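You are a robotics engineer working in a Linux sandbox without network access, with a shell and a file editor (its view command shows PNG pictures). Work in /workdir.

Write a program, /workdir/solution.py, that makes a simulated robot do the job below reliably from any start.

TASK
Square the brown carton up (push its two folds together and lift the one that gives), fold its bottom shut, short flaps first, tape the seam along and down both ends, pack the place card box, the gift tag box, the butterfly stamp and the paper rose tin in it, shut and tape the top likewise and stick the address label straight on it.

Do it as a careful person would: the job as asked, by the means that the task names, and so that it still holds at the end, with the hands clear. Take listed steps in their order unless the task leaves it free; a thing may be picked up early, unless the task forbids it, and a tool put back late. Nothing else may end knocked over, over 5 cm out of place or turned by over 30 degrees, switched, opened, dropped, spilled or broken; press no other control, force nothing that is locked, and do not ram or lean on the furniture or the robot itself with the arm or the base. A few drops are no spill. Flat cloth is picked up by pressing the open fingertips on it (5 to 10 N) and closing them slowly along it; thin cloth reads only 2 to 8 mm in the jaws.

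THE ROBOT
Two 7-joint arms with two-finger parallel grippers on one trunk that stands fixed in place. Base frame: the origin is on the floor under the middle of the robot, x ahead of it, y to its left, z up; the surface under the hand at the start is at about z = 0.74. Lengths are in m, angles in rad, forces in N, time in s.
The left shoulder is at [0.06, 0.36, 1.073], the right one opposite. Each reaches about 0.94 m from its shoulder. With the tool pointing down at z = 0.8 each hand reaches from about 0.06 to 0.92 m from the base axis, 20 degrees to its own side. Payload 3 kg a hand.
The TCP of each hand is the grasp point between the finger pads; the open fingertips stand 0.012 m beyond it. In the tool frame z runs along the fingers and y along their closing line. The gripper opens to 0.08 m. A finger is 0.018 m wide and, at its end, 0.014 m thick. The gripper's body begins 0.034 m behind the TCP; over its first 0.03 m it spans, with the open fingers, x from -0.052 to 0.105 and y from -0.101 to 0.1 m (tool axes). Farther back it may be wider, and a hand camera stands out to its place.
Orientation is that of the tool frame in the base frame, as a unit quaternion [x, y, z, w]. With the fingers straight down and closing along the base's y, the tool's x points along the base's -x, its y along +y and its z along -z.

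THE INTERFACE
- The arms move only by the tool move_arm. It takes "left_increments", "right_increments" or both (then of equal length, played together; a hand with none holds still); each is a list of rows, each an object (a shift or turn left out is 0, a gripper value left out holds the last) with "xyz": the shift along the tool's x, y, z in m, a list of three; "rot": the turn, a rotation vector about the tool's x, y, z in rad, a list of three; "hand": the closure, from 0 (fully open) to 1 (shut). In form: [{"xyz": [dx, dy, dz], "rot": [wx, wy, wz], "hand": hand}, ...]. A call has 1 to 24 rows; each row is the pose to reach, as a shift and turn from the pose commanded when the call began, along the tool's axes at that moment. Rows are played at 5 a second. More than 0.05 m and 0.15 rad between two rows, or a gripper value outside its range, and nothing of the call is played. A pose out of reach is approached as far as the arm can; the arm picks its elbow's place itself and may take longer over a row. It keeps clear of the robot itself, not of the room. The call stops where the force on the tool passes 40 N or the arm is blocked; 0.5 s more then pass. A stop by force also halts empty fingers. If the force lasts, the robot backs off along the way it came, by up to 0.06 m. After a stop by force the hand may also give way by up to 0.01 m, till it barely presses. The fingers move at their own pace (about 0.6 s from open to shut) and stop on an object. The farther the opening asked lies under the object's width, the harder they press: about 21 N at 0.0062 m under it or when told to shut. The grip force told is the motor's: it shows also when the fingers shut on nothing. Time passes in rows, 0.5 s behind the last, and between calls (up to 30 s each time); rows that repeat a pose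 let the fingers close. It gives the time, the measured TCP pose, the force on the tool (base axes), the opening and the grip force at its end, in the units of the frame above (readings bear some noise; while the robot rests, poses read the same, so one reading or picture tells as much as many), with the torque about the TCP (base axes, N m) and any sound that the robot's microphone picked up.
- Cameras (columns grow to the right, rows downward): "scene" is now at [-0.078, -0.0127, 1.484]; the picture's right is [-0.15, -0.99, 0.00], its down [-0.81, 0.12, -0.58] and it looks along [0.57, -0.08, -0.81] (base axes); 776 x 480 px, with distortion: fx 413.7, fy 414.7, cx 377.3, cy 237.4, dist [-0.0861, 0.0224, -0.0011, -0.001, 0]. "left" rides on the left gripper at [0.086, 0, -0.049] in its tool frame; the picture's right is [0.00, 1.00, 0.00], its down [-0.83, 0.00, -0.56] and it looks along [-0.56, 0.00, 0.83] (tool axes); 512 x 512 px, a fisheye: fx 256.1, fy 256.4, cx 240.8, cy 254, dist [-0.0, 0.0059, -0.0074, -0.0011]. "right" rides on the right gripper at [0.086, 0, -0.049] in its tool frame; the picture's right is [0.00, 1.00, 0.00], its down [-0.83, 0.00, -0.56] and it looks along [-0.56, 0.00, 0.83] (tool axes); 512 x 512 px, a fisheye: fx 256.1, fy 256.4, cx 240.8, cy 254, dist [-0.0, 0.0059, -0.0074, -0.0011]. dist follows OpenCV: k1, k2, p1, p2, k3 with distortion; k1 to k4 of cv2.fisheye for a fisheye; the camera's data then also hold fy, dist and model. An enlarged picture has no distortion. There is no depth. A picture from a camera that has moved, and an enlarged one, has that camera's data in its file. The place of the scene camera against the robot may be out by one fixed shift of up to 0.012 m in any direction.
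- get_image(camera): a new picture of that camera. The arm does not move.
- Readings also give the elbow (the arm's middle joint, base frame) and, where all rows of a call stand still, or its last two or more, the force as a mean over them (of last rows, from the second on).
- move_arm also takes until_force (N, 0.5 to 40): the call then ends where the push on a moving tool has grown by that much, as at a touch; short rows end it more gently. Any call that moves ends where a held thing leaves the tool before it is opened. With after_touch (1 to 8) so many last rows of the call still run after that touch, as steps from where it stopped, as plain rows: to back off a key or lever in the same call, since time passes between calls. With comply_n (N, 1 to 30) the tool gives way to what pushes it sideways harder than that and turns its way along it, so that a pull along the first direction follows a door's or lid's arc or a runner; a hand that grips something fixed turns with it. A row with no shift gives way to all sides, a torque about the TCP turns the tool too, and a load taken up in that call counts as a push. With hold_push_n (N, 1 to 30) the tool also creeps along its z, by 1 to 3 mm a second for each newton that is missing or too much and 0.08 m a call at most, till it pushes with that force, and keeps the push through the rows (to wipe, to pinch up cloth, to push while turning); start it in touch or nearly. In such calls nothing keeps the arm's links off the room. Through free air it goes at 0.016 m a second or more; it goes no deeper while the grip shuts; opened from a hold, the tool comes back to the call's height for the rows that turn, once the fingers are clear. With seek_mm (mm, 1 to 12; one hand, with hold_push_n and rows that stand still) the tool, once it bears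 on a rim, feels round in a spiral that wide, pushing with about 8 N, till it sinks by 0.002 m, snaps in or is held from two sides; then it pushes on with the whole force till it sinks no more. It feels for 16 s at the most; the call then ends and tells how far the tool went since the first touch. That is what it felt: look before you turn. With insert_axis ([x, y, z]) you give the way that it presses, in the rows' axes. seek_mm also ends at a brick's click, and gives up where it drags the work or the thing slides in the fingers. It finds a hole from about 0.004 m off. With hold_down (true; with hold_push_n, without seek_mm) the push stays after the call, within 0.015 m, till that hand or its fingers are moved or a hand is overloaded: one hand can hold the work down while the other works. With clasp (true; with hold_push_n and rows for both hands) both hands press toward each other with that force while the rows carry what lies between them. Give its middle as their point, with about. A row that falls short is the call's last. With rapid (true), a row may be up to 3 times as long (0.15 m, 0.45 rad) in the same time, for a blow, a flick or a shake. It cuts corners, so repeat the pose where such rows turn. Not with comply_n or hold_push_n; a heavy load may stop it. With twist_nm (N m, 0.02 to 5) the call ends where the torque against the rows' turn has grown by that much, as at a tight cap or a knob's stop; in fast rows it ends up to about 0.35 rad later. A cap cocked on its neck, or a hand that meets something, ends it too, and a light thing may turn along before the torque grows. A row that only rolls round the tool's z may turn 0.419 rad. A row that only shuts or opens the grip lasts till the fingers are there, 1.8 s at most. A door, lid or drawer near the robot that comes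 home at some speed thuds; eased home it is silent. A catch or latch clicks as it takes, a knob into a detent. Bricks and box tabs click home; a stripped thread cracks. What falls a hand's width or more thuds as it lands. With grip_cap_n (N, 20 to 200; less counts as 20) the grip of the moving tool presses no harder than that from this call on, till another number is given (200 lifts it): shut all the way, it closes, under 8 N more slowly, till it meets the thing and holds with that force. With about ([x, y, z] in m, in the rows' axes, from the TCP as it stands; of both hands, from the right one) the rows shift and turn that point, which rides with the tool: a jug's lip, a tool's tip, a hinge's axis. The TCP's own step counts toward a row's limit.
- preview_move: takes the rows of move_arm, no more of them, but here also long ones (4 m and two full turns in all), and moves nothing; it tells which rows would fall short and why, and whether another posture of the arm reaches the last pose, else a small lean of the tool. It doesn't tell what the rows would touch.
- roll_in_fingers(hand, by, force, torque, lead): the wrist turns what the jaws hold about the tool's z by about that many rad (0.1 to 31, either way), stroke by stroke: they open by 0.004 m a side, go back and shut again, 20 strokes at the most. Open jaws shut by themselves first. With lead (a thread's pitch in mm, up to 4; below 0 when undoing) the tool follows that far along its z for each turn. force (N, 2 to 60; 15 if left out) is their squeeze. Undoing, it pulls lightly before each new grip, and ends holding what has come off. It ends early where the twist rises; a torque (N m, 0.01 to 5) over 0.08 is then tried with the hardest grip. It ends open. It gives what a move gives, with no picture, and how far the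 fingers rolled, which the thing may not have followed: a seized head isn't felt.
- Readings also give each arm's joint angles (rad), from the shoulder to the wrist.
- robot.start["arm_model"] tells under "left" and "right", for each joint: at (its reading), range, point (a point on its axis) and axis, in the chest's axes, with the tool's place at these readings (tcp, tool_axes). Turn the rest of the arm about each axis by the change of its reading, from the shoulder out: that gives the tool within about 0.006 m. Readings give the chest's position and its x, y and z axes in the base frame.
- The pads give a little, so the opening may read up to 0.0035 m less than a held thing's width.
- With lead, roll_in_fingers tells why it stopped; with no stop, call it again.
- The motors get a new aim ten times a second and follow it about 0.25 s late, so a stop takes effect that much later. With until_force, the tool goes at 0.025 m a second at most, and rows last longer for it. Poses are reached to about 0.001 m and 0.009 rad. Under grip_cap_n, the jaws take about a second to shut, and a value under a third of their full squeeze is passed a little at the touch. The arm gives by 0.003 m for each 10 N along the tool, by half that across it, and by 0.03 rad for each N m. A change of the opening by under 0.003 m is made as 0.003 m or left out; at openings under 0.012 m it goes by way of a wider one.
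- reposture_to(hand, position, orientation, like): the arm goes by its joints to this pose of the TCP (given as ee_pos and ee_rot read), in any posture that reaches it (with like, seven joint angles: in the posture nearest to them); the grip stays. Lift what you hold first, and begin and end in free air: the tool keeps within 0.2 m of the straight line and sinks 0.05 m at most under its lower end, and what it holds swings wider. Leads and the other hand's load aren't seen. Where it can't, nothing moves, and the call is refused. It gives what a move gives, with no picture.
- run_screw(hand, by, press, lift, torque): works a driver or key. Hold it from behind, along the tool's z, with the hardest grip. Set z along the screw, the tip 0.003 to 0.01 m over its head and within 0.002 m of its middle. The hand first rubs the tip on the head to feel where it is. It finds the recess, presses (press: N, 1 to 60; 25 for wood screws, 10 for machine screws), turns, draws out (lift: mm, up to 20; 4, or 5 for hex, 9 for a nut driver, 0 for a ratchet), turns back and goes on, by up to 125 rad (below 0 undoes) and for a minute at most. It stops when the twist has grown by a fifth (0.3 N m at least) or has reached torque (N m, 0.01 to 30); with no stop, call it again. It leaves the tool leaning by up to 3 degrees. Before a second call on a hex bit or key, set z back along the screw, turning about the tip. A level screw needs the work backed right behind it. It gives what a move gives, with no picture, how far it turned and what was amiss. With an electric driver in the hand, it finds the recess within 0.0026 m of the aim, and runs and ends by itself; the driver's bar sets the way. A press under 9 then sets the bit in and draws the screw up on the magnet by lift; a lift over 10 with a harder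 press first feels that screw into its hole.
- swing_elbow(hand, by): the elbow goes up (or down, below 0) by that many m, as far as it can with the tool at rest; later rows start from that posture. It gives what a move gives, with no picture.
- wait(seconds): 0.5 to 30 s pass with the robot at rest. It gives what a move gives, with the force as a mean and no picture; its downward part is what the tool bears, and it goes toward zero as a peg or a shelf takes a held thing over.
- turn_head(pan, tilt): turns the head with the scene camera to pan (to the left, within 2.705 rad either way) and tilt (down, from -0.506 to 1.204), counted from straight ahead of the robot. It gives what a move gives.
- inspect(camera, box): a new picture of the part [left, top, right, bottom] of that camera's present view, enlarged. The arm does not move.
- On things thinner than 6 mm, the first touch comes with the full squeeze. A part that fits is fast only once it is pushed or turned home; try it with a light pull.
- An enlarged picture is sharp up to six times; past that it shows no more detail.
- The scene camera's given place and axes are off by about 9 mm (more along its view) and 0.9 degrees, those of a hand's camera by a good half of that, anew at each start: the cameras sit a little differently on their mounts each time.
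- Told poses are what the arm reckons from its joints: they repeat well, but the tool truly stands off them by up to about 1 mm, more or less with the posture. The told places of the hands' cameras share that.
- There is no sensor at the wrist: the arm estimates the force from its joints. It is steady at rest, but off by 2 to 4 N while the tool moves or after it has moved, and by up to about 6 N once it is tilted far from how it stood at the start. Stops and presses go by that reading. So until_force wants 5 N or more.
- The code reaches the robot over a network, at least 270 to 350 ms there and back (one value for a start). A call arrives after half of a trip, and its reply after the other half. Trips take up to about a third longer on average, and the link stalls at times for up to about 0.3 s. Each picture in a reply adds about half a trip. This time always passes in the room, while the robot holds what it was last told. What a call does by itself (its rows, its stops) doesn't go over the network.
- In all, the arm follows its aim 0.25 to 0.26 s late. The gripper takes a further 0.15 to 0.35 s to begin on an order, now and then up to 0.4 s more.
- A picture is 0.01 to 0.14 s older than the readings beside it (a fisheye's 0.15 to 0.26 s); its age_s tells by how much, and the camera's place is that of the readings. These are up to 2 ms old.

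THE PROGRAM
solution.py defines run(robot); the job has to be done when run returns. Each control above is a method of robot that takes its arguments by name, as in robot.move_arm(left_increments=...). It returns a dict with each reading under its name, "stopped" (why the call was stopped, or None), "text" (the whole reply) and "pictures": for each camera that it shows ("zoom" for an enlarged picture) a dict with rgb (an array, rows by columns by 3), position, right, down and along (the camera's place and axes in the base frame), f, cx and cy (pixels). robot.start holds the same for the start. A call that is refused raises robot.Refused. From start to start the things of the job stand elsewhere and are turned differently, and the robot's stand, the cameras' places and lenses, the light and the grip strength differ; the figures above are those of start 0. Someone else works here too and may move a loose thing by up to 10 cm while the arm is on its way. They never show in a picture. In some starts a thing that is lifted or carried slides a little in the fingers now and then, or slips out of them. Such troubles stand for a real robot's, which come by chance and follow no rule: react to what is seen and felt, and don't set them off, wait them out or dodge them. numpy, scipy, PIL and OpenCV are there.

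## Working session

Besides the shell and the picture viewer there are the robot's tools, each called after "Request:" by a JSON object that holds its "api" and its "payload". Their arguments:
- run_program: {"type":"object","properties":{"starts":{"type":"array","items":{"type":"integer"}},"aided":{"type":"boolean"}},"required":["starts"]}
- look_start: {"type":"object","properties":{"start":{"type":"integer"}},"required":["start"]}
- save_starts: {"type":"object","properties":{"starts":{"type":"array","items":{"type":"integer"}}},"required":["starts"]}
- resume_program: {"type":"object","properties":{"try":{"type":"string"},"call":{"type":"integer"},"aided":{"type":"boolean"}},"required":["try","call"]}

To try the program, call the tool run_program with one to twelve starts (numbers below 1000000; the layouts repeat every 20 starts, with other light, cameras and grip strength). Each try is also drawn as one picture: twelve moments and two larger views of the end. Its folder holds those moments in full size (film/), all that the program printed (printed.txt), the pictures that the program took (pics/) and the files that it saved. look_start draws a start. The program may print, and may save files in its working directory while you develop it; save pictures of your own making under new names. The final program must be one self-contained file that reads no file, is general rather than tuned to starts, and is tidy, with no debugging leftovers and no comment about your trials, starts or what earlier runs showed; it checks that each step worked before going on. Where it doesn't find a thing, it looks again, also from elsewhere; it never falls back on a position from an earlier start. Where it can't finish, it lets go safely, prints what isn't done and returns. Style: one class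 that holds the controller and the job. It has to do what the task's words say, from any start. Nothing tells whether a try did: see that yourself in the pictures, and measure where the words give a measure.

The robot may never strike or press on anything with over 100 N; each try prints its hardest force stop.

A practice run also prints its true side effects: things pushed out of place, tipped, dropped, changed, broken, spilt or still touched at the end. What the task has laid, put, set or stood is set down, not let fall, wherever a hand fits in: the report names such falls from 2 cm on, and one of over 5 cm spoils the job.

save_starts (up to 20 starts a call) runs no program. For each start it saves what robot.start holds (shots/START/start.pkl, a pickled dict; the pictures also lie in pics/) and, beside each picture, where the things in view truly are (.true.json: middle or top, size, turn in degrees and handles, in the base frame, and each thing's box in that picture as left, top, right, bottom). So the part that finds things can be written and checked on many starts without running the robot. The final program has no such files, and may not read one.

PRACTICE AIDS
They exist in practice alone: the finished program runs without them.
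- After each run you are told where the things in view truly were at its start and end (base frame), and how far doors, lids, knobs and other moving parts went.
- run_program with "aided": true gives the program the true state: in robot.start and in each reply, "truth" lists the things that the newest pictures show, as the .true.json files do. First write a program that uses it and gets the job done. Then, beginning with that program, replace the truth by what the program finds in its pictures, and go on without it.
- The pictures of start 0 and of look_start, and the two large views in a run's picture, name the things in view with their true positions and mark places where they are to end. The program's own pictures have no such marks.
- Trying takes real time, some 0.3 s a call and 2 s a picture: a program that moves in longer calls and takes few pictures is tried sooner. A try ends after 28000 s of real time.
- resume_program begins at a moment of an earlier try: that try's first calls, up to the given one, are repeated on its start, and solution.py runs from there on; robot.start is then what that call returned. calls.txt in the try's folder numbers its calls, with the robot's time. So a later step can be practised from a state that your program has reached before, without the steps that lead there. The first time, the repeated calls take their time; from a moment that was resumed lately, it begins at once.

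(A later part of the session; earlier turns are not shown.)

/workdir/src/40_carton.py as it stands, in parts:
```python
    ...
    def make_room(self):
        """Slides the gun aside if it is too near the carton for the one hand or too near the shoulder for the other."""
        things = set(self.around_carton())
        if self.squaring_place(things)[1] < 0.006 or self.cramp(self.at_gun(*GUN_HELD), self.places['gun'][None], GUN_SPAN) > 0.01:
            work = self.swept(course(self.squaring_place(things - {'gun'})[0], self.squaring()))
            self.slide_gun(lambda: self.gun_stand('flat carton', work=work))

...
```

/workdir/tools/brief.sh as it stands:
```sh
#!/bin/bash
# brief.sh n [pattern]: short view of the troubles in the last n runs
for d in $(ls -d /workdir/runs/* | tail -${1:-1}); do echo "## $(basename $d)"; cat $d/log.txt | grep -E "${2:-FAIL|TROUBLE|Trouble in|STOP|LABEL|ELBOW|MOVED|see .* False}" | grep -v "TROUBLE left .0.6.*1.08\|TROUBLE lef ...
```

```bash
cd /workdir; sed -i "s/self.squaring_place(things)\[1\] < 0.006/self.squaring_place(things)[1] < 0.003/" src/40_carton.py; python3 tools/ksim.py 0 2 10 2>&1 | uniq; python3 tools/build.py 0 14
```

```text
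layout 0
   ! roll_over l -0.08 [-1.9  0.7  1.5  3.1  1.6  0.9 -1.6]
    take_gun r 0.59 -> 0.32 (0.32) [-1.8  1.1  2.   2.6 -1.6  1.1 -1.8]
layout 2
    take_gun r 9.00 -> 0.31 (0.29) [-1.7  1.   1.9  2.6 -1.5  0.9 -2.1]
   ! stroke r -0.05 [-1.2  1.8  1.3  2.  -0.4  1.5 -3.2]
    take_gun r 9.00 -> 0.31 (0.29) [-1.7  1.   1.9  2.6 -1.5  0.9 -2.1]
layout 10
    take_gun r 0.50 -> 0.34 (0.34) [ 1.2 -0.5 -0.5  2.7 -1.1  0.8 -1.5]
   ! stroke r -0.08 [ 2.9 -1.  -1.8  1.6  0.1  1.2 -2.3]
    take_gun r 0.50 -> 0.34 (0.34) [ 1.2 -0.5 -0.5  2.7 -1.1  0.8 -1.5]
```

Request:
{"api": "run_program", "payload": {"starts": [40,42,45,48,50,52,53,54,58,59], "aided": true}}

```text
start 40: the program ran to its end; ended at 128 s after 50 calls; force stops 0; side effects: none; picture: runs/081_start40/film.png
truly, at the start (base frame, m): brown carton middle [0.365, 0.015, 0.742], turned -88.0 degrees; place card box middle [0.489, 0.374, 0.762], turned -8.0 degrees; brown carton inside top [0.32, 0.013, 0.818], turned -88.0 degrees; gift tag box middle [0.582, 0.364, 0.76], turned -8.0 degrees; butterfly stamp middle [0.471, 0.243, 0.759], turned -3.0 degrees; paper rose tin middle [0.564, 0.23, 0.762], turned -8.0 degrees; address label middle [0.44, -0.511, 0.815], turned -108.0 degrees; carton leaflet middle [0.714, -0.139, 0.873], turned -89.0 degrees; brown carton back top flap middle [0.458, -0.132, 0.751], turned to 0.0 degrees (shut 90.0, open 0.0); red parcel tape gun middle [0.404, -0.316, 0.769], turned 3.0 degrees; brown carton back wall middle [0.369, -0.135, 0.751], turned to 178.0 degrees (shut 90.0, open 0.0); order board middle [0.527, 0.306, 0.743], turned -8.0 degrees; brown carton front top flap middle [0.453, 0.017, 0.742], turned to 0.0 degrees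 (shut 90.0, open 0.0); brown carton left top flap middle [0.448, 0.052, 0.748], turned to 0.0 degrees (shut 90.0, open 0.0); brown carton back bottom flap middle [0.28, -0.138, 0.751], turned to 0.0 degrees (shut 90.0, open 0.0); brown carton left wall middle [0.363, 0.05, 0.748], turned to 2.0 degrees (shut 90.0, open 0.0)
truly, at the end (base frame, m): brown carton middle [0.365, 0.015, 0.742], turned -88.0 degrees; place card box middle [0.489, 0.374, 0.762], turned -8.0 degrees; brown carton inside top [0.32, 0.013, 0.818], turned -88.0 degrees; gift tag box middle [0.582, 0.364, 0.76], turned -8.0 degrees; butterfly stamp middle [0.471, 0.243, 0.759], turned -3.0 degrees; paper rose tin middle [0.564, 0.23, 0.762], turned -8.0 degrees; address label middle [0.44, -0.511, 0.815], turned -108.0 degrees; label feeder middle [0.464, -0.519, 0.777], turned -108.0 degrees; order board middle [0.527, 0.306, 0.743], turned -8.0 degrees; red parcel tape gun middle [0.404, -0.316, 0.769], turned 3.0 degrees; carton leaflet middle [0.714, -0.139, 0.873], turned -89.0 degrees; brown carton right top flap middle [0.455, -0.168, 0.744], turned to -0.0 degrees (shut 90.0, open 0.0); brown carton back top flap middle [0.458, -0.132, 0.751], turned to 0.0 degrees (shut 90.0, open 0.0)
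truly, parts that move: brown carton back top flap turns from 90 (shut) to 0 (open) degrees: 0 at the start, 0 to 0 on the way, 0 at the end; brown carton back wall turns from 90 (shut) to 0 (open) degrees: 178 at the start, 178 to 178 on the way, 178 at the end; brown carton front top flap turns from 90 (shut) to 0 (open) degrees: 0 at the start, 0 to 0 on the way, 0 at the end; brown carton left top flap turns from 90 (shut) to 0 (open) degrees: 0 at the start, 0 to 0 on the way, 0 at the end; brown carton back bottom flap turns from 90 (shut) to 0 (open) degrees: 0 at the start, 0 to 0 on the way, 0 at the end; brown carton left wall turns from 90 (shut) to 0 (open) degrees: 2 at the start, 2 to 2 on the way, 2 at the end; brown carton right top flap turns from 90 (shut) to 0 (open) degrees: -0 at the start, -0 to -0 on the way, -0 at the end; brown carton right wall turns from 90 (shut) to 0 (open) degrees: 2 at the start, 2 to 2 on the way, 2 at the end

start 42: the program ran to its end; ended at 342 s after 152 calls; force stops 0; side effects: none; picture: runs/081_start42/film.png
truly, at the start (base frame, m): brown carton middle [0.574, 0.091, 0.742], turned -74.0 degrees; place card box middle [0.564, 0.462, 0.762], turned -24.0 degrees; brown carton inside top [0.531, 0.079, 0.818], turned -74.0 degrees; gift tag box middle [0.651, 0.426, 0.76], turned -24.0 degrees; butterfly stamp middle [0.511, 0.341, 0.759], turned -19.0 degrees; paper rose tin middle [0.597, 0.303, 0.762], turned -24.0 degrees; address label middle [0.543, -0.468, 0.815], turned -89.0 degrees; brown carton back bottom flap middle [0.53, -0.078, 0.751], turned to 0.0 degrees (shut 90.0, open 0.0); brown carton back wall middle [0.616, -0.053, 0.751], turned to 178.0 degrees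 (shut 90.0, open 0.0); brown carton front bottom flap middle [0.489, 0.066, 0.742], turned to 0.0 degrees (shut 90.0, open 0.0); brown carton left bottom flap middle [0.483, 0.101, 0.748], turned to 0.0 degrees (shut 90.0, open 0.0); brown carton left wall middle [0.565, 0.125, 0.748], turned to 2.0 degrees (shut 90.0, open 0.0); brown carton back top flap middle [0.701, -0.029, 0.751], turned to 0.0 degrees (shut 90.0, open 0.0); order board middle [0.582, 0.386, 0.743], turned -24.0 degrees; red parcel tape gun middle [0.572, -0.292, 0.769], turned -2.0 degrees; brown carton front top flap middle [0.66, 0.115, 0.742], turned to 0.0 degrees (shut 90.0, open 0.0)
truly, at the end (base frame, m): brown carton middle [0.451, 0.112, 0.866], turned -105.0 degrees; place card box middle [0.564, 0.462, 0.762], turned -24.0 degrees; gift tag box middle [0.651, 0.426, 0.76], turned -24.0 degrees; butterfly stamp middle [0.511, 0.341, 0.759], turned -19.0 degrees; paper rose tin middle [0.597, 0.303, 0.762], turned -24.0 degrees; address label middle [0.543, -0.468, 0.815], turned -89.0 degrees; brown carton left bottom flap middle [0.542, 0.16, 0.912], turned to 91.4 degrees (shut 90.0, open 0.0); brown carton left wall middle [0.554, 0.196, 0.866], turned to 87.4 degrees (shut 90.0, open 0.0); label feeder middle [0.569, -0.468, 0.777], turned -89.0 degrees; order board middle [0.582, 0.386, 0.743], turned -24.0 degrees; brown carton front bottom flap middle [0.48, 0.104, 0.94], turned to 53.3 degrees (shut 90.0, open 0.0); brown carton back bottom flap middle [0.567, 0.073, 0.94], turned to 53.3 degrees (shut 90.0, open 0.0); brown carton left top flap middle [0.554, 0.196, 0.782], turned to 0.0 degrees (shut 90.0, open 0.0); brown carton back wall middle [0.597, 0.065, 0.866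], turned to 92.6 degrees (shut 90.0, open 0.0); brown carton right bottom flap middle [0.505, 0.017, 0.913], turned to 90.0 degrees (shut 90.0, open 0.0); brown carton front top flap middle [0.451, 0.112, 0.778], turned to 0.5 degrees (shut 90.0, open 0.0)
truly, parts that move: brown carton back bottom flap turns from 90 (shut) to 0 (open) degrees: 0 at the start, -1.4 to 90.3 on the way, 53.3 at the end; brown carton back wall turns from 90 (shut) to 0 (open) degrees: 178 at the start, 45.5 to 178 on the way, 92.6 at the end; brown carton front bottom flap turns from 90 (shut) to 0 (open) degrees: 0 at the start, -1.3 to 90.3 on the way, 53.3 at the end; brown carton left bottom flap turns from 90 (shut) to 0 (open) degrees: 0 at the start, 0 to 169.9 on the way, 91.4 at the end; brown carton left wall turns from 90 (shut) to 0 (open) degrees: 2 at the start, 2 to 134.5 on the way, 87.4 at the end; brown carton back top flap turns from 90 (shut) to 0 (open) degrees: 0 at the start, -0.3 to 1.2 on the way, 1.2 at the end; brown carton front top flap turns from 90 (shut) to 0 (open) degrees: 0 at the start, -0.1 to 0.7 on the way, 0.5 at the end; brown carton left top flap turns from 90 (shut) to 0 (open) degrees: 0 at the start, 0 to 0 on the way, 0 at the end

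start 45: the program ran to its end; ended at 1272 s after 546 calls; force stops 0; side effects: none; picture: runs/081_start45/film.png
truly, at the start (base frame, m): brown carton middle [0.493, 0.222, 0.742], turned -97.0 degrees; place card box middle [0.544, 0.446, 0.762], turned -170.0 degrees; brown carton inside top [0.449, 0.227, 0.818], turned -97.0 degrees; gift tag box middle [0.452, 0.427, 0.76], turned -170.0 degrees; butterfly stamp middle [0.522, 0.576, 0.759], turned -165.0 degrees; paper rose tin middle [0.429, 0.56, 0.762], turned -170.0 degrees; address label middle [0.433, -0.347, 0.815], turned -128.0 degrees; brown carton back top flap middle [0.564, 0.062, 0.751], turned to 0.0 degrees (shut 90.0, open 0.0); brown carton back wall middle [0.476, 0.073, 0.751], turned to 178.0 degrees (shut 90.0, open 0.0); order board middle [0.487, 0.499, 0.743], turned -170.0 degrees; brown carton back bottom flap middle [0.387, 0.083, 0.751], turned to 0.0 degrees (shut 90.0, open 0.0); red parcel tape gun middle [0.504, -0.174, 0.769], turned 10.0 degrees; brown carton front top flap middle [0.582, 0.211, 0.742], turned to 0.0 degrees (shut 90.0, open 0.0); brown carton left top flap middle [0.582, 0.246, 0.748], turned to 0.0 degrees (shut 90.0, open 0.0); carton leaflet middle [0.797, 0.157, 0.873], turned -86.0 degrees; brown carton left wall middle [0.498, 0.257, 0.748], turned to 2.0 degrees (shut 90.0, open 0.0)
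truly, at the end (base frame, m): brown carton middle [0.561, 0.14, 0.792], turned -108.0 degrees; address label middle [0.523, 0.148, 0.845], turned 162.0 degrees; brown carton left top flap middle [0.512, 0.231, 0.839], turned to 90.0 degrees (shut 90.0, open 0.0); brown carton left wall middle [0.522, 0.268, 0.792], turned to 87.5 degrees (shut 90.0, open 0.0); label feeder middle [0.454, -0.364, 0.777], turned -129.0 degrees; brown carton front top flap middle [0.525, 0.152, 0.843], turned to 90.3 degrees (shut 90.0, open 0.0); brown carton back top flap middle [0.45, 0.17, 0.843], turned to 90.1 degrees (shut 90.0, open 0.0); order board middle [0.487, 0.499, 0.743], turned -170.0 degrees; carton leaflet middle [0.797, 0.157, 0.873], turned -86.0 degrees; brown carton back wall middle [0.414, 0.182, 0.792], turned to 92.5 degrees (shut 90.0, open 0.0); brown carton right top flap middle [0.463, 0.092, 0.839], turned to 90.2 degrees (shut 90.0, open 0.0); red parcel tape gun middle [0.519, -0.143, 0.769], turned 15.0 degrees; tea towel middle [0.745, -0.635, 0.756], its own corners [[0.72, -0.563, 0.741], [0.617, -0.659, 0.741], [0.862, -0.689, 0.744], [0.793, -0.52, 0.742]], 28% lying open; brown carton back bottom flap middle [0.45, 0.17, 0.742], turned to 90.0 degrees (shut 90.0, open 0.0)
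truly, parts that move: brown carton back top flap turns from 90 (shut) to 0 (open) degrees: 0 at the start, -87.7 to 90.3 on the way, 90.1 at the end; brown carton back wall turns from 90 (shut) to 0 (open) degrees: 178 at the start, 45.7 to 178 on the way, 92.5 at the end; brown carton back bottom flap turns from 90 (shut) to 0 (open) degrees: 0 at the start, 0 to 90.3 on the way, 90 at the end; brown carton front top flap turns from 90 (shut) to 0 (open) degrees: 0 at the start, -86.4 to 90.3 on the way, 90.3 at the end; brown carton left top flap turns from 90 (shut) to 0 (open) degrees: 0 at the start, 0 to 167.7 on the way, 90 at the end; brown carton left wall turns from 90 (shut) to 0 (open) degrees: 2 at the start, 2 to 134.3 on the way, 87.5 at the end; brown carton left bottom flap turns from 90 (shut) to 0 (open) degrees: 0 at the start, 0 to 165.6 on the way, 89.7 at the end; brown carton front bottom flap turns from 90 (shut) to 0 (open) degrees: 0 at the start, 0 to 90.3 on the way, 90 at the end

start 48: the program ran to its end; ended at 1220 s after 526 calls; force stops 0; side effects: none; picture: runs/081_start48/film.png
truly, at the start (base frame, m): place card box middle [0.566, 0.493, 0.762], turned -17.0 degrees; brown carton inside top [0.545, 0.115, 0.818], turned -121.0 degrees; gift tag box middle [0.657, 0.468, 0.76], turned -17.0 degrees; butterfly stamp middle [0.528, 0.366, 0.759], turned -12.0 degrees; paper rose tin middle [0.618, 0.339, 0.762], turned -17.0 degrees; address label middle [0.521, -0.468, 0.815], turned -83.0 degrees; brown carton back wall middle [0.506, -0.037, 0.751], turned to 178.0 degrees (shut 90.0, open 0.0); brown carton back top flap middle [0.583, -0.082, 0.751], turned to 0.0 degrees (shut 90.0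, open 0.0); brown carton back bottom flap middle [0.43, 0.009, 0.751], turned to 0.0 degrees (shut 90.0, open 0.0); brown carton left bottom flap middle [0.528, 0.166, 0.748], turned to 0.0 degrees (shut 90.0, open 0.0); brown carton left wall middle [0.601, 0.122, 0.748], turned to 2.0 degrees (shut 90.0, open 0.0); brown carton front top flap middle [0.66, 0.046, 0.742], turned to 0.0 degrees (shut 90.0, open 0.0); brown carton front bottom flap middle [0.507, 0.138, 0.742], turned to 0.0 degrees (shut 90.0, open 0.0); brown carton left top flap middle [0.674, 0.079, 0.748], turned to 0.0 degrees (shut 90.0, open 0.0); order board middle [0.593, 0.42, 0.743], turned -17.0 degrees; red parcel tape gun middle [0.567, -0.263, 0.769], turned 7.0 degrees
truly, at the end (base frame, m): brown carton middle [0.597, 0.066, 0.792], turned -108.0 degrees; paper rose tin middle [0.509, 0.089, 0.819], turned 155.0 degrees; address label middle [0.561, 0.066, 0.845], turned -18.0 degrees; label feeder middle [0.546, -0.465, 0.777], turned -83.0 degrees; order board middle [0.593, 0.42, 0.743], turned -17.0 degrees; red parcel tape gun middle [0.567, -0.259, 0.769], turned 7.0 degrees; brown carton left top flap middle [0.547, 0.157, 0.839], turned to 90.0 degrees (shut 90.0, open 0.0); brown carton left wall middle [0.557, 0.193, 0.792], turned to 87.6 degrees (shut 90.0, open 0.0); brown carton front top flap middle [0.56, 0.078, 0.843], turned to 90.3 degrees (shut 90.0, open 0.0); brown carton back top flap middle [0.485, 0.096, 0.843], turned to 90.1 degrees (shut 90.0, open 0.0); brown carton back wall middle [0.449, 0.108, 0.792], turned to 92.4 degrees (shut 90.0, open 0.0)
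truly, parts that move: brown carton back wall turns from 90 (shut) to 0 (open) degrees: 178 at the start, 45.2 to 178 on the way, 92.4 at the end; brown carton back top flap turns from 90 (shut) to 0 (open) degrees: 0 at the start, -86.7 to 90.3 on the way, 90.1 at the end; brown carton back bottom flap turns from 90 (shut) to 0 (open) degrees: 0 at the start, 0 to 90.3 on the way, 90 at the end; brown carton left bottom flap turns from 90 (shut) to 0 (open) degrees: 0 at the start, 0 to 162.9 on the way, 89.7 at the end; brown carton left wall turns from 90 (shut) to 0 (open) degrees: 2 at the start, 2 to 134.8 on the way, 87.6 at the end; brown carton front top flap turns from 90 (shut) to 0 (open) degrees: 0 at the start, -86.8 to 90.3 on the way, 90.3 at the end; brown carton front bottom flap turns from 90 (shut) to 0 (open) degrees: 0 at the start, 0 to 90.3 on the way, 90 at the end; brown carton left top flap turns from 90 (shut) to 0 (open) degrees: 0 at the start, 0 to 165.4 on the way, 90 at the end

start 50: the program ran to its end; ended at 1137 s after 471 calls; force stops 1, the hardest at 44 N; side effects: none; picture: runs/081_start50/film.png
truly, at the start (base frame, m): brown carton middle [0.439, 0.207, 0.742], turned -79.0 degrees; place card box middle [0.639, 0.53, 0.762], turned -140.0 degrees; brown carton inside top [0.395, 0.198, 0.818], turned -79.0 degrees; gift tag box middle [0.569, 0.467, 0.76], turned -140.0 degrees; butterfly stamp middle [0.554, 0.631, 0.759], turned -135.0 degrees; paper rose tin middle [0.482, 0.57, 0.762], turned -140.0 degrees; address label middle [0.406, -0.306, 0.815], turned -82.0 degrees; order board middle [0.563, 0.547, 0.743], turned -140.0 degrees; brown carton back wall middle [0.468, 0.06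, 0.751], turned to 178.0 degrees (shut 90.0, open 0.0); brown carton back top flap middle [0.555, 0.077, 0.751], turned to -0.0 degrees (shut 90.0, open 0.0); brown carton back bottom flap middle [0.381, 0.042, 0.751], turned to 0.0 degrees (shut 90.0, open 0.0); carton leaflet middle [0.705, 0.156, 0.873], turned -89.0 degrees; red parcel tape gun middle [0.414, -0.124, 0.769], turned -12.0 degrees; brown carton front top flap middle [0.526, 0.224, 0.742], turned to 0.0 degrees (shut 90.0, open 0.0); brown carton left wall middle [0.432, 0.241, 0.748], turned to 2.0 degrees (shut 90.0, open 0.0); brown carton front bottom flap middle [0.352, 0.189, 0.742], turned to 0.0 degrees (shut 90.0, open 0.0)
truly, at the end (base frame, m): brown carton middle [0.501, 0.209, 0.792], turned -109.0 degrees; address label middle [0.406, -0.306, 0.815], turned -82.0 degrees; brown carton left top flap middle [0.453, 0.3, 0.839], turned to 90.0 degrees (shut 90.0, open 0.0); brown carton left wall middle [0.464, 0.337, 0.792], turned to 87.5 degrees (shut 90.0, open 0.0); brown carton front top flap middle [0.465, 0.222, 0.843], turned to 90.3 degrees (shut 90.0, open 0.0); brown carton back top flap middle [0.39, 0.241, 0.843], turned to 90.2 degrees (shut 90.0, open 0.0); label feeder middle [0.432, -0.302, 0.777], turned -82.0 degrees; order board middle [0.563, 0.547, 0.743], turned -140.0 degrees; carton leaflet middle [0.705, 0.156, 0.873], turned -89.0 degrees; tea towel middle [0.695, -0.586, 0.756], its own corners [[0.67, -0.513, 0.741], [0.567, -0.609, 0.741], [0.812, -0.639, 0.744], [0.743, -0.471, 0.742]], 28% lying open; brown carton right top flap middle [0.402, 0.162, 0.838], turned to 91.2 degrees (shut 90.0, open 0.0); brown carton back wall middle [0.354, 0.254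, 0.792], turned to 92.5 degrees (shut 90.0, open 0.0); red parcel tape gun middle [0.415, -0.127, 0.769], turned -14.0 degrees
truly, parts that move: brown carton back wall turns from 90 (shut) to 0 (open) degrees: 178 at the start, 45.6 to 178 on the way, 92.5 at the end; brown carton back top flap turns from 90 (shut) to 0 (open) degrees: -0 at the start, -87.8 to 90.3 on the way, 90.2 at the end; brown carton back bottom flap turns from 90 (shut) to 0 (open) degrees: 0 at the start, 0 to 90.3 on the way, 90 at the end; brown carton front top flap turns from 90 (shut) to 0 (open) degrees: 0 at the start, -85.5 to 90.3 on the way, 90.3 at the end; brown carton left wall turns from 90 (shut) to 0 (open) degrees: 2 at the start, 2 to 134.4 on the way, 87.5 at the end; brown carton front bottom flap turns from 90 (shut) to 0 (open) degrees: 0 at the start, 0 to 90.3 on the way, 90 at the end; brown carton left top flap turns from 90 (shut) to 0 (open) degrees: 0 at the start, 0 to 165.1 on the way, 90 at the end; brown carton right bottom flap turns from 90 (shut) to 0 (open) degrees: -0 at the start, -0 to 171.4 on the way, 89.7 at the end

start 52: the program ran to its end; ended at 1236 s after 530 calls; force stops 0; side effects: none; picture: runs/081_start52/film.png
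truly, at the start (base frame, m): place card box middle [0.551, 0.504, 0.762], turned 99.0 degrees; brown carton inside top [0.443, 0.245, 0.818], turned -83.0 degrees; gift tag box middle [0.533, 0.597, 0.76], turned 99.0 degrees; butterfly stamp middle [0.681, 0.525, 0.759], turned 104.0 degrees; paper rose tin middle [0.667, 0.617, 0.762], turned 99.0 degrees; address label middle [0.477, -0.316, 0.815], turned -105.0 degrees; carton leaflet middle [0.776, 0.078, 0.873], turned -95.0 degrees; brown carton back top flap middle [0.593, 0.112, 0.751], turned to 0.0 degrees (shut 90.0, open 0.0); brown carton back wall middle [0.505, 0.101, 0.751], turned to 178.0 degrees (shut 90.0, open 0.0); red parcel tape gun middle [0.477, -0.132, 0.769], turned 10.0 degrees; brown carton back bottom flap middle [0.416, 0.091, 0.751], turned to 0.0 degrees (shut 90.0, open 0.0); brown carton left bottom flap middle [0.399, 0.275, 0.748], turned to 0.0 degrees (shut 90.0, open 0.0); brown carton front top flap middle [0.576, 0.26, 0.742], turned to 0.0 degrees (shut 90.0, open 0.0); brown carton left wall middle [0.483, 0.285, 0.748], turned to 2.0 degrees (shut 90.0, open 0.0); brown carton front bottom flap middle [0.399, 0.24, 0.742], turned to 0.0 degrees (shut 90.0, open 0.0); brown carton left top flap middle [0.568, 0.295, 0.748], turned to 0.0 degrees (shut 90.0, open 0.0)
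truly, at the end (base frame, m): brown carton middle [0.538, 0.209, 0.792], turned -108.0 degrees; address label middle [0.499, 0.22, 0.845], turned 162.0 degrees; brown carton left top flap middle [0.488, 0.3, 0.839], turned to 90.0 degrees (shut 90.0, open 0.0); brown carton front top flap middle [0.501, 0.221, 0.843], turned to 90.3 degrees (shut 90.0, open 0.0); brown carton left wall middle [0.498, 0.337, 0.792], turned to 87.6 degrees (shut 90.0, open 0.0); label feeder middle [0.501, -0.323, 0.777], turned -105.0 degrees; brown carton back top flap middle [0.426, 0.239, 0.843], turned to 90.2 degrees (shut 90.0, open 0.0); brown carton right top flap middle [0.44, 0.16, 0.839], turned to 90.0 degrees (shut 90.0, open 0.0); brown carton back wall middle [0.39, 0.251, 0.792], turned to 92.4 degrees (shut 90.0, open 0.0); order board middle [0.605, 0.56, 0.743], turned 99.0 degrees; red parcel tape gun middle [0.461, -0.137, 0.769], turned 5.0 degrees
truly, parts that move: brown carton back top flap turns from 90 (shut) to 0 (open) degrees: 0 at the start, -86.6 to 90.3 on the way, 90.2 at the end; brown carton back wall turns from 90 (shut) to 0 (open) degrees: 178 at the start, 46 to 178 on the way, 92.4 at the end; brown carton back bottom flap turns from 90 (shut) to 0 (open) degrees: 0 at the start, 0 to 90.3 on the way, 90 at the end; brown carton left bottom flap turns from 90 (shut) to 0 (open) degrees: 0 at the start, 0 to 169.5 on the way, 89.7 at the end; brown carton front top flap turns from 90 (shut) to 0 (open) degrees: 0 at the start, -87.5 to 90.3 on the way, 90.3 at the end; brown carton left wall turns from 90 (shut) to 0 (open) degrees: 2 at the start, 2 to 134 on the way, 87.6 at the end; brown carton front bottom flap turns from 90 (shut) to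 0 (open) degrees: 0 at the start, 0 to 90.3 on the way, 90 at the end; brown carton left top flap turns from 90 (shut) to 0 (open) degrees: 0 at the start, 0 to 168.6 on the way, 90 at the end

start 53: the program ran to its end; ended at 1368 s after 586 calls; force stops 2, the hardest at 58 N; side effects: none; picture: runs/081_start53/film.png
truly, at the start (base frame, m): brown carton middle [0.416, 0.106, 0.742], turned -80.0 degrees; place card box middle [0.405, 0.375, 0.762], turned 122.0 degrees; brown carton inside top [0.372, 0.098, 0.818], turned -80.0 degrees; gift tag box middle [0.353, 0.454, 0.76], turned 122.0 degrees; butterfly stamp middle [0.518, 0.445, 0.759], turned 127.0 degrees; paper rose tin middle [0.468, 0.525, 0.762], turned 122.0 degrees; address label middle [0.459, -0.399, 0.815], turned -115.0 degrees; carton leaflet middle [0.748, 0.004, 0.873], turned -98.0 degrees; brown carton back top flap middle [0.531, -0.026, 0.751], turned to 0.0 degrees (shut 90.0, open 0.0); order board middle [0.433, 0.448, 0.743], turned 122.0 degrees; brown carton front top flap middle [0.504, 0.122, 0.742], turned to 0.0 degrees (shut 90.0, open 0.0); brown carton back wall middle [0.443, -0.042, 0.751], turned to 178.0 degrees (shut 90.0, open 0.0); brown carton left top flap middle [0.493, 0.156, 0.748], turned to 0.0 degrees (shut 90.0, open 0.0); brown carton left wall middle [0.41, 0.14, 0.748], turned to 2.0 degrees (shut 90.0, open 0.0); brown carton back bottom flap middle [0.356, -0.058, 0.751], turned to 0.0 degrees (shut 90.0, open 0.0); red parcel tape gun middle [0.443, -0.21, 0.769], turned -6.0 degrees
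truly, at the end (base frame, m): brown carton middle [0.562, 0.089, 0.792], turned -108.0 degrees; address label middle [0.522, 0.099, 0.845], turned 163.0 degrees; label feeder middle [0.483, -0.41, 0.777], turned -115.0 degrees; brown carton left top flap middle [0.513, 0.179, 0.839], turned to 90.0 degrees (shut 90.0, open 0.0); brown carton left wall middle [0.523, 0.216, 0.792], turned to 87.5 degrees (shut 90.0, open 0.0); order board middle [0.433, 0.448, 0.743], turned 122.0 degrees; brown carton front top flap middle [0.526, 0.101, 0.843], turned to 90.3 degrees (shut 90.0, open 0.0); red parcel tape gun middle [0.441, -0.209, 0.769], turned -8.0 degrees; brown carton back top flap middle [0.451, 0.119, 0.843], turned to 90.1 degrees (shut 90.0, open 0.0); brown carton back wall middle [0.414, 0.131, 0.792], turned to 92.5 degrees (shut 90.0, open 0.0); tea towel middle [0.695, -0.686, 0.756], its own corners [[0.67, -0.613, 0.741], [0.567, -0.709, 0.741], [0.812, -0.739, 0.744], [0.743, -0.571, 0.742]], 28% lying open
truly, parts that move: brown carton back top flap turns from 90 (shut) to 0 (open) degrees: 0 at the start, -86.6 to 90.4 on the way, 90.1 at the end; brown carton front top flap turns from 90 (shut) to 0 (open) degrees: 0 at the start, -86.8 to 90.3 on the way, 90.3 at the end; brown carton back wall turns from 90 (shut) to 0 (open) degrees: 178 at the start, 45.7 to 178 on the way, 92.5 at the end; brown carton left top flap turns from 90 (shut) to 0 (open) degrees: 0 at the start, 0 to 167.3 on the way, 90 at the end; brown carton left wall turns from 90 (shut) to 0 (open) degrees: 2 at the start, 2 to 134.3 on the way, 87.5 at the end; brown carton back bottom flap turns from 90 (shut) to 0 (open) degrees: 0 at the start, 0 to 90.4 on the way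, 90 at the end; brown carton right bottom flap turns from 90 (shut) to 0 (open) degrees: -0 at the start, -0 to 170.7 on the way, 89.7 at the end; brown carton right top flap turns from 90 (shut) to 0 (open) degrees: -0 at the start, -0 to 171.6 on the way, 91.7 at the end

start 54: the program ran to its end; ended at 1280 s after 552 calls; force stops 1, the hardest at 40 N; side effects: none; picture: runs/081_start54/film.png
truly, at the start (base frame, m): brown carton middle [0.415, 0.064, 0.742], turned -66.0 degrees; place card box middle [0.416, 0.33, 0.762], turned 81.0 degrees; brown carton inside top [0.374, 0.046, 0.818], turned -66.0 degrees; gift tag box middle [0.427, 0.423, 0.76], turned 81.0 degrees; butterfly stamp middle [0.546, 0.309, 0.759], turned 86.0 degrees; paper rose tin middle [0.561, 0.402, 0.762], turned 81.0 degrees; address label middle [0.499, -0.448, 0.815], turned -82.0 degrees; brown carton back wall middle [0.475, -0.074, 0.751], turned to 178.0 degrees (shut 90.0, open 0.0); brown carton back top flap middle [0.556, -0.038, 0.751], turned to 0.0 degrees (shut 90.0, open 0.0); brown carton back bottom flap middle [0.393, -0.109, 0.751], turned to 0.0 degrees (shut 90.0, open 0.0); order board middle [0.484, 0.366, 0.743], turned 81.0 degrees; red parcel tape gun middle [0.486, -0.28, 0.769], turned 6.0 degrees; brown carton front top flap middle [0.496, 0.099, 0.742], turned to 0.0 degrees (shut 90.0, open 0.0); brown carton left wall middle [0.401, 0.096, 0.748], turned to 2.0 degrees (shut 90.0, open 0.0); brown carton front bottom flap middle [0.333, 0.028, 0.742], turned to 0.0 degrees (shut 90.0, open 0.0); brown carton left top flap middle [0.479, 0.13, 0.748], turned to 0.0 degrees (shut 90.0, open 0.0)
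truly, at the end (base frame, m): brown carton middle [0.57, 0.093, 0.792], turned -107.0 degrees; paper rose tin middle [0.484, 0.121, 0.819], turned -99.0 degrees; address label middle [0.527, 0.09, 0.845], turned -18.0 degrees; label feeder middle [0.524, -0.444, 0.777], turned -82.0 degrees; brown carton left top flap middle [0.517, 0.183, 0.838], turned to 91.8 degrees (shut 90.0, open 0.0); brown carton left wall middle [0.527, 0.219, 0.792], turned to 88.1 degrees (shut 90.0, open 0.0); order board middle [0.484, 0.366, 0.743], turned 81.0 degrees; red parcel tape gun middle [0.492, -0.242, 0.769], turned 13.0 degrees; brown carton front top flap middle [0.533, 0.103, 0.843], turned to 90.3 degrees (shut 90.0, open 0.0); brown carton back top flap middle [0.458, 0.121, 0.843], turned to 90.1 degrees (shut 90.0, open 0.0); brown carton back wall middle [0.421, 0.132, 0.792], turned to 91.9 degrees (shut 90.0, open 0.0); brown carton right top flap middle [0.473, 0.042, 0.839], turned to 90.0 degrees (shut 90.0, open 0.0)
truly, parts that move: brown carton back wall turns from 90 (shut) to 0 (open) degrees: 178 at the start, 45.7 to 178 on the way, 91.9 at the end; brown carton back top flap turns from 90 (shut) to 0 (open) degrees: 0 at the start, -87 to 90.4 on the way, 90.1 at the end; brown carton back bottom flap turns from 90 (shut) to 0 (open) degrees: 0 at the start, 0 to 90.3 on the way, 90 at the end; brown carton front top flap turns from 90 (shut) to 0 (open) degrees: 0 at the start, -86.8 to 90.4 on the way, 90.3 at the end; brown carton left wall turns from 90 (shut) to 0 (open) degrees: 2 at the start, 2 to 134.3 on the way, 88.1 at the end; brown carton front bottom flap turns from 90 (shut) to 0 (open) degrees: 0 at the start, 0 to 90.3 on the way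, 90 at the end; brown carton left top flap turns from 90 (shut) to 0 (open) degrees: 0 at the start, -1.5 to 172 on the way, 91.8 at the end; brown carton right wall turns from 90 (shut) to 0 (open) degrees: 2 at the start, 2 to 91.5 on the way, 88.1 at the end

start 58: the program ran to its end; ended at 1320 s after 566 calls; force stops 0; side effects: none; picture: runs/081_start58/film.png
truly, at the start (base frame, m): brown carton middle [0.452, 0.01, 0.742], turned -79.0 degrees; place card box middle [0.463, 0.24, 0.762], turned 148.0 degrees; brown carton inside top [0.408, 0.001, 0.818], turned -79.0 degrees; gift tag box middle [0.381, 0.287, 0.76], turned 148.0 degrees; butterfly stamp middle [0.533, 0.352, 0.759], turned 153.0 degrees; paper rose tin middle [0.453, 0.402, 0.762], turned 148.0 degrees; address label middle [0.501, -0.527, 0.815], turned -70.0 degrees; brown carton back wall middle [0.48, -0.137, 0.751], turned to 178.0 degrees (shut 90.0, open 0.0); brown carton back top flap middle [0.567, -0.12, 0.751], turned to 0.0 degrees (shut 90.0, open 0.0); order board middle [0.456, 0.318, 0.743], turned 148.0 degrees; brown carton back bottom flap middle [0.393, -0.154, 0.751], turned to 0.0 degrees (shut 90.0, open 0.0); red parcel tape gun middle [0.487, -0.323, 0.769], turned 6.0 degrees; brown carton front top flap middle [0.539, 0.027, 0.742], turned to 0.0 degrees (shut 90.0, open 0.0); brown carton left wall middle [0.445, 0.044, 0.748], turned to 2.0 degrees (shut 90.0, open 0.0); brown carton left top flap middle [0.528, 0.06, 0.748], turned to 0.0 degrees (shut 90.0, open 0.0); carton leaflet middle [0.767, 0.033, 0.873], turned -94.0 degrees
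truly, at the end (base frame, m): brown carton middle [0.499, -0.015, 0.792], turned -107.0 degrees; paper rose tin middle [0.411, 0.014, 0.819], turned -34.0 degrees; address label middle [0.458, -0.018, 0.845], turned -18.0 degrees; label feeder middle [0.526, -0.518, 0.777], turned -70.0 degrees; red parcel tape gun middle [0.49, -0.327, 0.769], turned 4.0 degrees; order board middle [0.456, 0.318, 0.743], turned 148.0 degrees; brown carton left wall middle [0.458, 0.112, 0.792], turned to 88.1 degrees (shut 90.0, open 0.0); brown carton left top flap middle [0.448, 0.075, 0.838], turned to 92.1 degrees (shut 90.0, open 0.0)
truly, parts that move: brown carton back wall turns from 90 (shut) to 0 (open) degrees: 178 at the start, 45.6 to 178 on the way, 91.9 at the end; brown carton back top flap turns from 90 (shut) to 0 (open) degrees: 0 at the start, -86.8 to 90.3 on the way, 90.1 at the end; brown carton back bottom flap turns from 90 (shut) to 0 (open) degrees: 0 at the start, 0 to 90.3 on the way, 90 at the end; brown carton front top flap turns from 90 (shut) to 0 (open) degrees: 0 at the start, -87.8 to 90.4 on the way, 90.3 at the end; brown carton left wall turns from 90 (shut) to 0 (open) degrees: 2 at the start, 2 to 134.4 on the way, 88.1 at the end; brown carton left top flap turns from 90 (shut) to 0 (open) degrees: 0 at the start, 0 to 172 on the way, 92.1 at the end; brown carton right top flap turns from 90 (shut) to 0 (open) degrees: -0 at the start, -0 to 164.8 on the way, 90 at the end; brown carton right bottom flap turns from 90 (shut) to 0 (open) degrees: -0 at the start, -0 to 161.7 on the way, 89.7 at the end

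start 59: the program ran to its end; ended at 189 s after 61 calls; force stops 0; side effects: none; picture: runs/081_start59/film.png
truly, at the start (base frame, m): brown carton middle [0.356, 0.149, 0.742], turned -85.0 degrees; place card box middle [0.442, 0.388, 0.762], turned 100.0 degrees; brown carton inside top [0.312, 0.146, 0.818], turned -85.0 degrees; gift tag box middle [0.423, 0.48, 0.76], turned 100.0 degrees; butterfly stamp middle [0.572, 0.41, 0.759], turned 105.0 degrees; paper rose tin middle [0.556, 0.502, 0.762], turned 100.0 degrees; address label middle [0.468, -0.418, 0.815], turned -94.0 degrees; carton leaflet middle [0.722, 0.074, 0.873], turned -83.0 degrees; order board middle [0.495, 0.444, 0.743], turned 100.0 degrees; brown carton back top flap middle [0.457, 0.008, 0.751], turned to 0.0 degrees (shut 90.0, open 0.0); brown carton front top flap middle [0.445, 0.157, 0.742], turned to 0.0 degrees (shut 90.0, open 0.0); brown carton back wall middle [0.369, 0.0, 0.751], turned to 178.0 degrees (shut 90.0, open 0.0); brown carton left top flap middle [0.438, 0.192, 0.748], turned to 0.0 degrees (shut 90.0, open 0.0); brown carton left wall middle [0.353, 0.184, 0.748], turned to 2.0 degrees (shut 90.0, open 0.0); red parcel tape gun middle [0.402, -0.231, 0.769], turned 0.0 degrees; brown carton back bottom flap middle [0.28, -0.008, 0.751], turned to 0.0 degrees (shut 90.0, open 0.0)
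truly, at the end (base frame, m): brown carton middle [0.356, 0.149, 0.742], turned -85.0 degrees; place card box middle [0.442, 0.388, 0.762], turned 100.0 degrees; brown carton inside top [0.312, 0.146, 0.818], turned -85.0 degrees; gift tag box middle [0.423, 0.48, 0.76], turned 100.0 degrees; butterfly stamp middle [0.572, 0.41, 0.759], turned 105.0 degrees; paper rose tin middle [0.556, 0.502, 0.762], turned 100.0 degrees; address label middle [0.468, -0.418, 0.815], turned -94.0 degrees; label feeder middle [0.494, -0.42, 0.777], turned -94.0 degrees; order board middle [0.495, 0.444, 0.743], turned 100.0 degrees; red parcel tape gun middle [0.469, -0.254, 0.769], turned -12.0 degrees; brown carton left top flap middle [0.438, 0.192, 0.748], turned to 0.0 degrees (shut 90.0, open 0.0); carton leaflet middle [0.722, 0.074, 0.873], turned -83.0 degrees; tea towel middle [0.695, -0.686, 0.756], its own corners [[0.67, -0.613, 0.741], [0.567, -0.709, 0.741], [0.812, -0.739, 0.744], [0.743, -0.571, 0.742]], 28% lying open; brown carton front top flap middle [0.445, 0.157, 0.742], turned to 0.0 degrees (shut 90.0, open 0.0)
truly, parts that move: brown carton back top flap turns from 90 (shut) to 0 (open) degrees: 0 at the start, 0 to 0 on the way, 0 at the end; brown carton front top flap turns from 90 (shut) to 0 (open) degrees: 0 at the start, 0 to 0 on the way, 0 at the end; brown carton back wall turns from 90 (shut) to 0 (open) degrees: 178 at the start, 178 to 178 on the way, 178 at the end; brown carton left top flap turns from 90 (shut) to 0 (open) degrees: 0 at the start, 0 to 0 on the way, 0 at the end; brown carton left wall turns from 90 (shut) to 0 (open) degrees: 2 at the start, 2 to 2 on the way, 2 at the end; brown carton back bottom flap turns from 90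 (shut) to 0 (open) degrees: 0 at the start, 0 to 0 on the way, 0 at the end; brown carton right wall turns from 90 (shut) to 0 (open) degrees: 2 at the start, 2 to 2 on the way, 2 at the end; brown carton right top flap turns from 90 (shut) to 0 (open) degrees: -0 at the start, -0 to -0 on the way, -0 at the end
```

```bash
cd /workdir; tools/brief.sh 10 "FAIL|TROUBLE|Trouble|STOP|LABEL|ELBOW|MOVED|STRAIN|repose|see .* False" 13
```

```text
## 081_start40
TROUBLE at call 24 t 59 [make_room:895, slide_gun:1132, grasp_gun:1121, grasp:1096, play:846, move:318]
TROUBLE right [ 0.347 -0.336 0.808] [ 0.4 -0.6 2. ] [-1.5 0.05 1.44 3.03 -0.44 0.12 0.34]
Trouble: the right hand fell short of its pose.
TROUBLE at call 34 t 89 [make_room:895, slide_gun:1132, grasp_gun:1121, grasp:1096, play:846, move:318]
TROUBLE right [ 0.346 -0.337 0.808] [-0.1 -0.7 1. ] [-1.61 0.05 1.56 3.04 -0.43 0.12 0.33]
Trouble: the right hand fell short of its pose.
TROUBLE at call 44 t 117 [make_room:895, slide_gun:1132, grasp_gun:1121, grasp:1096, play:846, move:318]
TROUBLE right [ 0.347 -0.337 0.808] [-0.1 -0.6 0.1] [-1.52 0.05 1.46 3.03 -0.45 0.12 0.35]
Trouble: the right hand fell short of its pose.
FAILED at call 49 RuntimeError(gave up: square the carton up) []
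## 081_start42
 #116 STOP stopped in row 7 (right hand): the held thing left the tool [tape_half, stroke, take_gun, move]
TROUBLE at call 116 t 287 [tape_half:1243, stroke:1211, take_gun:1163, move:311, check_loads:328]
TROUBLE left [0.543 0.154 0.936] [-1.9 -1.5 6.2] [-1.13 1.05 1.48 2.26 -0.82 0.91 -1. ]
TROUBLE right [ 0.505 -0.241 1. ] [ 0.4 -0.7 -0.8] [-1.52 1.18 1.76 2.45 -0.95 1.08 -2.38]
Trouble: the gun slipped out of the right hand.
 #125 see gun False score 0.40 moved [0. 0. 0.] err gun -184.6 208.9 -1.4
 #128 see gun False score 0.37 moved [0. 0. 0.] err gun -184.6 208.9 -1.4
 #130 see gun False score 0.37 moved [0. 0. 0.] err gun -2.6 7.0 -0.4
TROUBLE at call 132 t 316 [find_stray:589, find:579]
Trouble: the gun is not to be seen.
 #139 see gun False score 0.40 moved [0. 0. 0.] err gun -4.8 6.6 -0.4
 #142 see gun False score 0.36 moved [0. 0. 0.] err gun -4.8 6.6 -0.4
 #144 see gun False score 0.37 moved [0. 0. 0.] err gun -4.8 6.6 -0.4
## 081_start45
 #110 STRAIN take_gun right 9.00 -> 0.76 (best 0.25) [ 1.6 -1. -1.2 2.6 -1.5 0.9 -2. ]
 #189 STRAIN take_gun right 9.00 -> 0.77 (best 0.26) [ 1.6 -1. -1.2 2.6 -1.5 0.9 -2. ]
 #278 STOP stopped in row 7 (left hand): the force on the tool changed by as much as was asked [grasp, play, move]
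 #282 MOVED place card box [-18.2 24.9 -1.2] err place -0.1 0.4 -0.9 [pack, grasp]
 #373 STRAIN take_gun right 9.00 -> 0.46 (best 0.36) [-1.5 1. 2. 2.6 -1.5 0.9 -2. ]
 #452 STRAIN take_gun right 9.00 -> 0.46 (best 0.37) [-1.5 1. 2. 2.6 -1.5 0.9 -2. ]
LABEL off [ 4. -1. 2.] yaw 0.0 [0.844, 0.845]
## 081_start48
 #310 MOVED paper rose tin [24.7 91.8 0. ] err paper 1.2 1.0 0.0 [pack, grasp]
 #358 STRAIN take_gun right 9.00 -> 0.56 (best 0.24) [ 1.4 -0.9 -1.2 2.6 -1.4 0.8 -2.1]
LABEL off [11. 5. 2.] yaw 0.0 [0.844, 0.845]
## 081_start50
 #98 STRAIN take_gun right 1.30 -> 0.53 (best 0.29) [-1.7 0.6 2.4 2.7 -1.2 0.9 -1.5]
 #125 STOP stopped in row 5 (right hand): the force on the tool changed by as much as was asked [stroke, put_gun_down, play, move]
 #176 STRAIN take_gun right 0.40 -> 0.53 (best 0.28) [-1.7 0.6 2.4 2.7 -1.2 0.9 -1.5]
 #402 STOP stopped in row 4 (left hand): the held thing left the tool [turn_on, play, move]
TROUBLE at call 417 t 1003 [turn_on:1029, play:846, move:318]
TROUBLE left [0.387 0.354 0.834] [-0.1 0.3 -0.5] [-1.82 0.99 1.48 2.82 -1.44 0.99 -0.12]
TROUBLE right [0.475 0.102 0.848] [-1.5 -0.6 1.1] [-0.16 1.02 1.14 1.87 -1.09 1.05 -0.63]
Trouble: the left hand fell short of its pose.
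 #427 see carton False score 0.11 moved [0. 0. 0.] err carton -0.4 1.5 13.2
 #431 see carton False score 0.38 moved [0. 0. 0.] err carton -0.4 1.5 13.2
 #434 see carton False score 0.37 moved [0. 0. 0.] err carton -0.4 1.5 13.2
 #436 see carton False score 0.30 moved [0. 0. 0.] err carton -0.4 1.5 13.2
TROUBLE at call 438 t 1054 [turn_on:1024, approach:870, find:579]
## 081_start52
 #109 STRAIN take_gun right 9.00 -> 10.25 (best 0.34) [-1.5 0.9 2. 2.6 -1.5 1. -1.8]
 #168 STOP stopped in row 12 (left hand): the held thing left the tool [attempt, turn_on, move]
 #187 STRAIN take_gun right 9.00 -> 14.60 (best 0.35) [-1.5 0.9 2. 2.6 -1.5 1. -1.8]
 #369 STRAIN take_gun right 9.00 -> 0.65 (best 0.67) [-1.4 1. 2. 2.6 -1.5 1.1 -1.8]
 #449 STRAIN take_gun right 9.00 -> 0.67 (best 0.70) [-1.4 1. 2. 2.6 -1.5 1.1 -1.8]
 #519 STOP stopped in row 19 (right hand): the arm was blocked [attempt, lay_label, rest, move]
TROUBLE at call 519 t 1217 [lay_label:1348, rest:418, move:318]
TROUBLE left [0.588 0.384 1.082] [ 0. -2.8 0.5] [-1. 0.81 1.24 1.45 -0.23 2. -0.15]
TROUBLE right [ 0.582 -0.31 1.081] [-0.4 -1.2 0. ] [-1.62 1.21 1.78 2.29 -0.74 0.94 -0.72]
Trouble: stopped in row 19 (right hand): the arm was blocked 
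 #523 STOP stopped in row 4 (right hand): the arm was blocked [recover, let_go, rest, move]
Trouble in letting go: stopped in row 4 (right hand): the arm was blocked 
 #526 STOP stopped in row 4 (right hand): the arm was blocked (forearm on something outside) [recover, let_go, rest, move]
## 081_start53
 #90 STOP stopped in row 4 (right hand): the force on the tool passed its limit at 58 N (the readings are from after the stop); th [fold_flaps, fold_long_flaps, play, mov
TROUBLE at call 90 t 238 [fold_flaps:1064, fold_long_flaps:1053, play:846, move:318]
TROUBLE left [0.613 0.067 0.986] [ 1.4 0.4 -1.7] [-0.36 0.8 1.11 1.57 -0.59 1.47 0.59]
TROUBLE right [0.409 0.123 1.006] [-0.5 0.7 2.4] [ 0.64 0.19 0.38 2.03 -0.42 0.9 1.52]
Trouble: stopped in row 4 (right hand): the force on the tool passed its limit at 58 N (the readings are from after the stop) 
 #98 MOVED carton [-25.6 9.7 -8.9] err carton -2.6 0.2 -0.9 [fold_flaps, fold_short_flaps, approach]
 #101 MOVED carton [-25.6 10. -9. ] err carton -2.6 0.5 -1.0 [fold_flaps, fold_short_flaps, approach, find]
 #141 STRAIN take_gun right 1.28 -> 0.48 (best 0.36) [-1.8 0.8 2.1 2.6 -1.4 1. -1.6]
 #158 ELBOW [ 0.144 -0.675 1.084] [tape_half:1243, stroke:1217, roll:1208]
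 #219 STRAIN take_gun right 1.90 -> 0.58 (best 0.30) [-1.8 0.8 2.1 2.6 -1.4 1. -1.6]
 #310 STOP stopped in row 1 (left hand): the force on the tool passed its limit at 40 N (the readings are from after the stop); the [grasp, grip, move]
TROUBLE at call 310 t 745 [pack:1276, grasp:1099, grip:334, move:318]
TROUBLE left [0.393 0.367 0.776] [ 0.7 -0.8 0. ] [-1.52 0.99 1.16 2.52 -0.9 1.05 1.06]
## 081_start54
 #107 STRAIN take_gun right 0.47 -> 4.99 (best 0.24) [ 1.4 -1.1 -1.2 2.6 -1.5 0.9 -2.2]
 #187 STRAIN take_gun right 9.00 -> 3.49 (best 0.24) [ 1.4 -1.1 -1.2 2.6 -1.5 0.9 -2.2]
 #276 STOP stopped in row 2 (left hand): the force on the tool passed its limit at 40 N (the readings are from after the stop); the [grasp, play, move]
TROUBLE at call 276 t 663 [pack:1276, grasp:1095, play:846, move:318]
TROUBLE left [0.412 0.329 0.841] [-1. -0.4 2.3] [-1.34 0.93 1.37 2.44 -0.88 1.38 0.63]
Trouble: stopped in row 2 (left hand): the force on the tool passed its limit at 40 N (the readings are from after the stop) 
 #292 MOVED carton [ 4.3 -26.7 0.3] err carton -4.2 -5.2 1.3 [attempt, pack, approach]
 #295 MOVED carton [ 4.3 -26.6 0.3] err carton -4.2 -5.1 1.3 [pack, approach, find]
LABEL off [14. -2. 2.] yaw -1.0 [0.844, 0.845]
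## 081_start58
 #268 see carton False score 0.18 moved [0. 0. 0.] err carton 0.0 2.0 0.0
 #344 repose right [approach, hover] False [-1.5 0.9 1.8 2. -0.9 1.5 0.6]
 #345 repose right [approach, hover] False [-1.5 0.9 1.8 2. -0.9 1.5 0.6]
 #346 repose right [approach, hover] False [-1.5 0.9 1.8 2. -0.9 1.5 0.6]
 #347 repose right [approach, hover] False [-1.5 0.9 1.8 2. -0.9 1.5 0.6]
 #348 repose right [approach, hover] False [-1.5 0.9 1.8 2. -0.9 1.5 0.6]
 #349 repose right [approach, hover] False [-1.5 0.9 1.8 2. -0.9 1.5 0.6]
 #350 repose right [approach, hover] False [-1.5 0.9 1.8 2. -0.9 1.5 0.6]
 #351 repose right [approach, hover] False [-1.5 0.9 1.8 2. -0.9 1.5 0.6]
 #352 repose right [approach, hover] False [-1.5 0.9 1.8 2. -0.9 1.5 0.6]
 #353 repose right [approach, hover] False [-1.5 0.9 1.8 2. -0.9 1.5 0.6]
 #354 repose right [approach, hover] False [-1.5 0.9 1.8 2. -0.9 1.5 0.6]
 #355 repose right [approach, hover] False [-1.5 0.9 1.8 2. -0.9 1.5 0.6]
## 081_start59
TROUBLE at call 33 t 87 [square_up:941, open_folds:920, slide_flat:903, approach:863, hover:856, move:318]
TROUBLE left [0.366 0.247 0.906] [-0.4 0.2 -0.2] [-1.57 1.4 1.73 2.82 -1.37 1.45 -3.37]
TROUBLE right [ 0.376 -0.085 0.87 ] [-1.2 -1.7 0.3] [-0.91 1.21 1.54 2.54 -1.39 1.26 -3.19]
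Trouble: the left hand fell short of its pose.
TROUBLE at call 43 t 127 [square_up:941, open_folds:920, slide_flat:903, approach:863, hover:856, move:318]
TROUBLE left [0.366 0.247 0.907] [-0.8 1.2 1.4] [-1.57 1.39 1.74 2.82 -1.36 1.45 -3.38]
TROUBLE right [ 0.376 -0.084 0.907] [-0.6 -2.1 0.3] [-0.94 1.21 1.64 2.54 -1.3 1.32 -3.22]
Trouble: the left hand fell short of its pose.
TROUBLE at call 53 t 167 [square_up:941, open_folds:920, slide_flat:903, approach:863, hover:856, move:318]
TROUBLE left [0.366 0.247 0.906] [-1.7 -1. 0.6] [-1.57 1.39 1.73 2.82 -1.36 1.45 -3.37]
TROUBLE right [ 0.376 -0.084 0.871] [ 0.9 -0.7 0.7] [-0.91 1.21 1.54 2.54 -1.38 1.26 -3.2 ]
Trouble: the left hand fell short of its pose.
FAILED at call 60 RuntimeError(gave up: square the carton up) []
```

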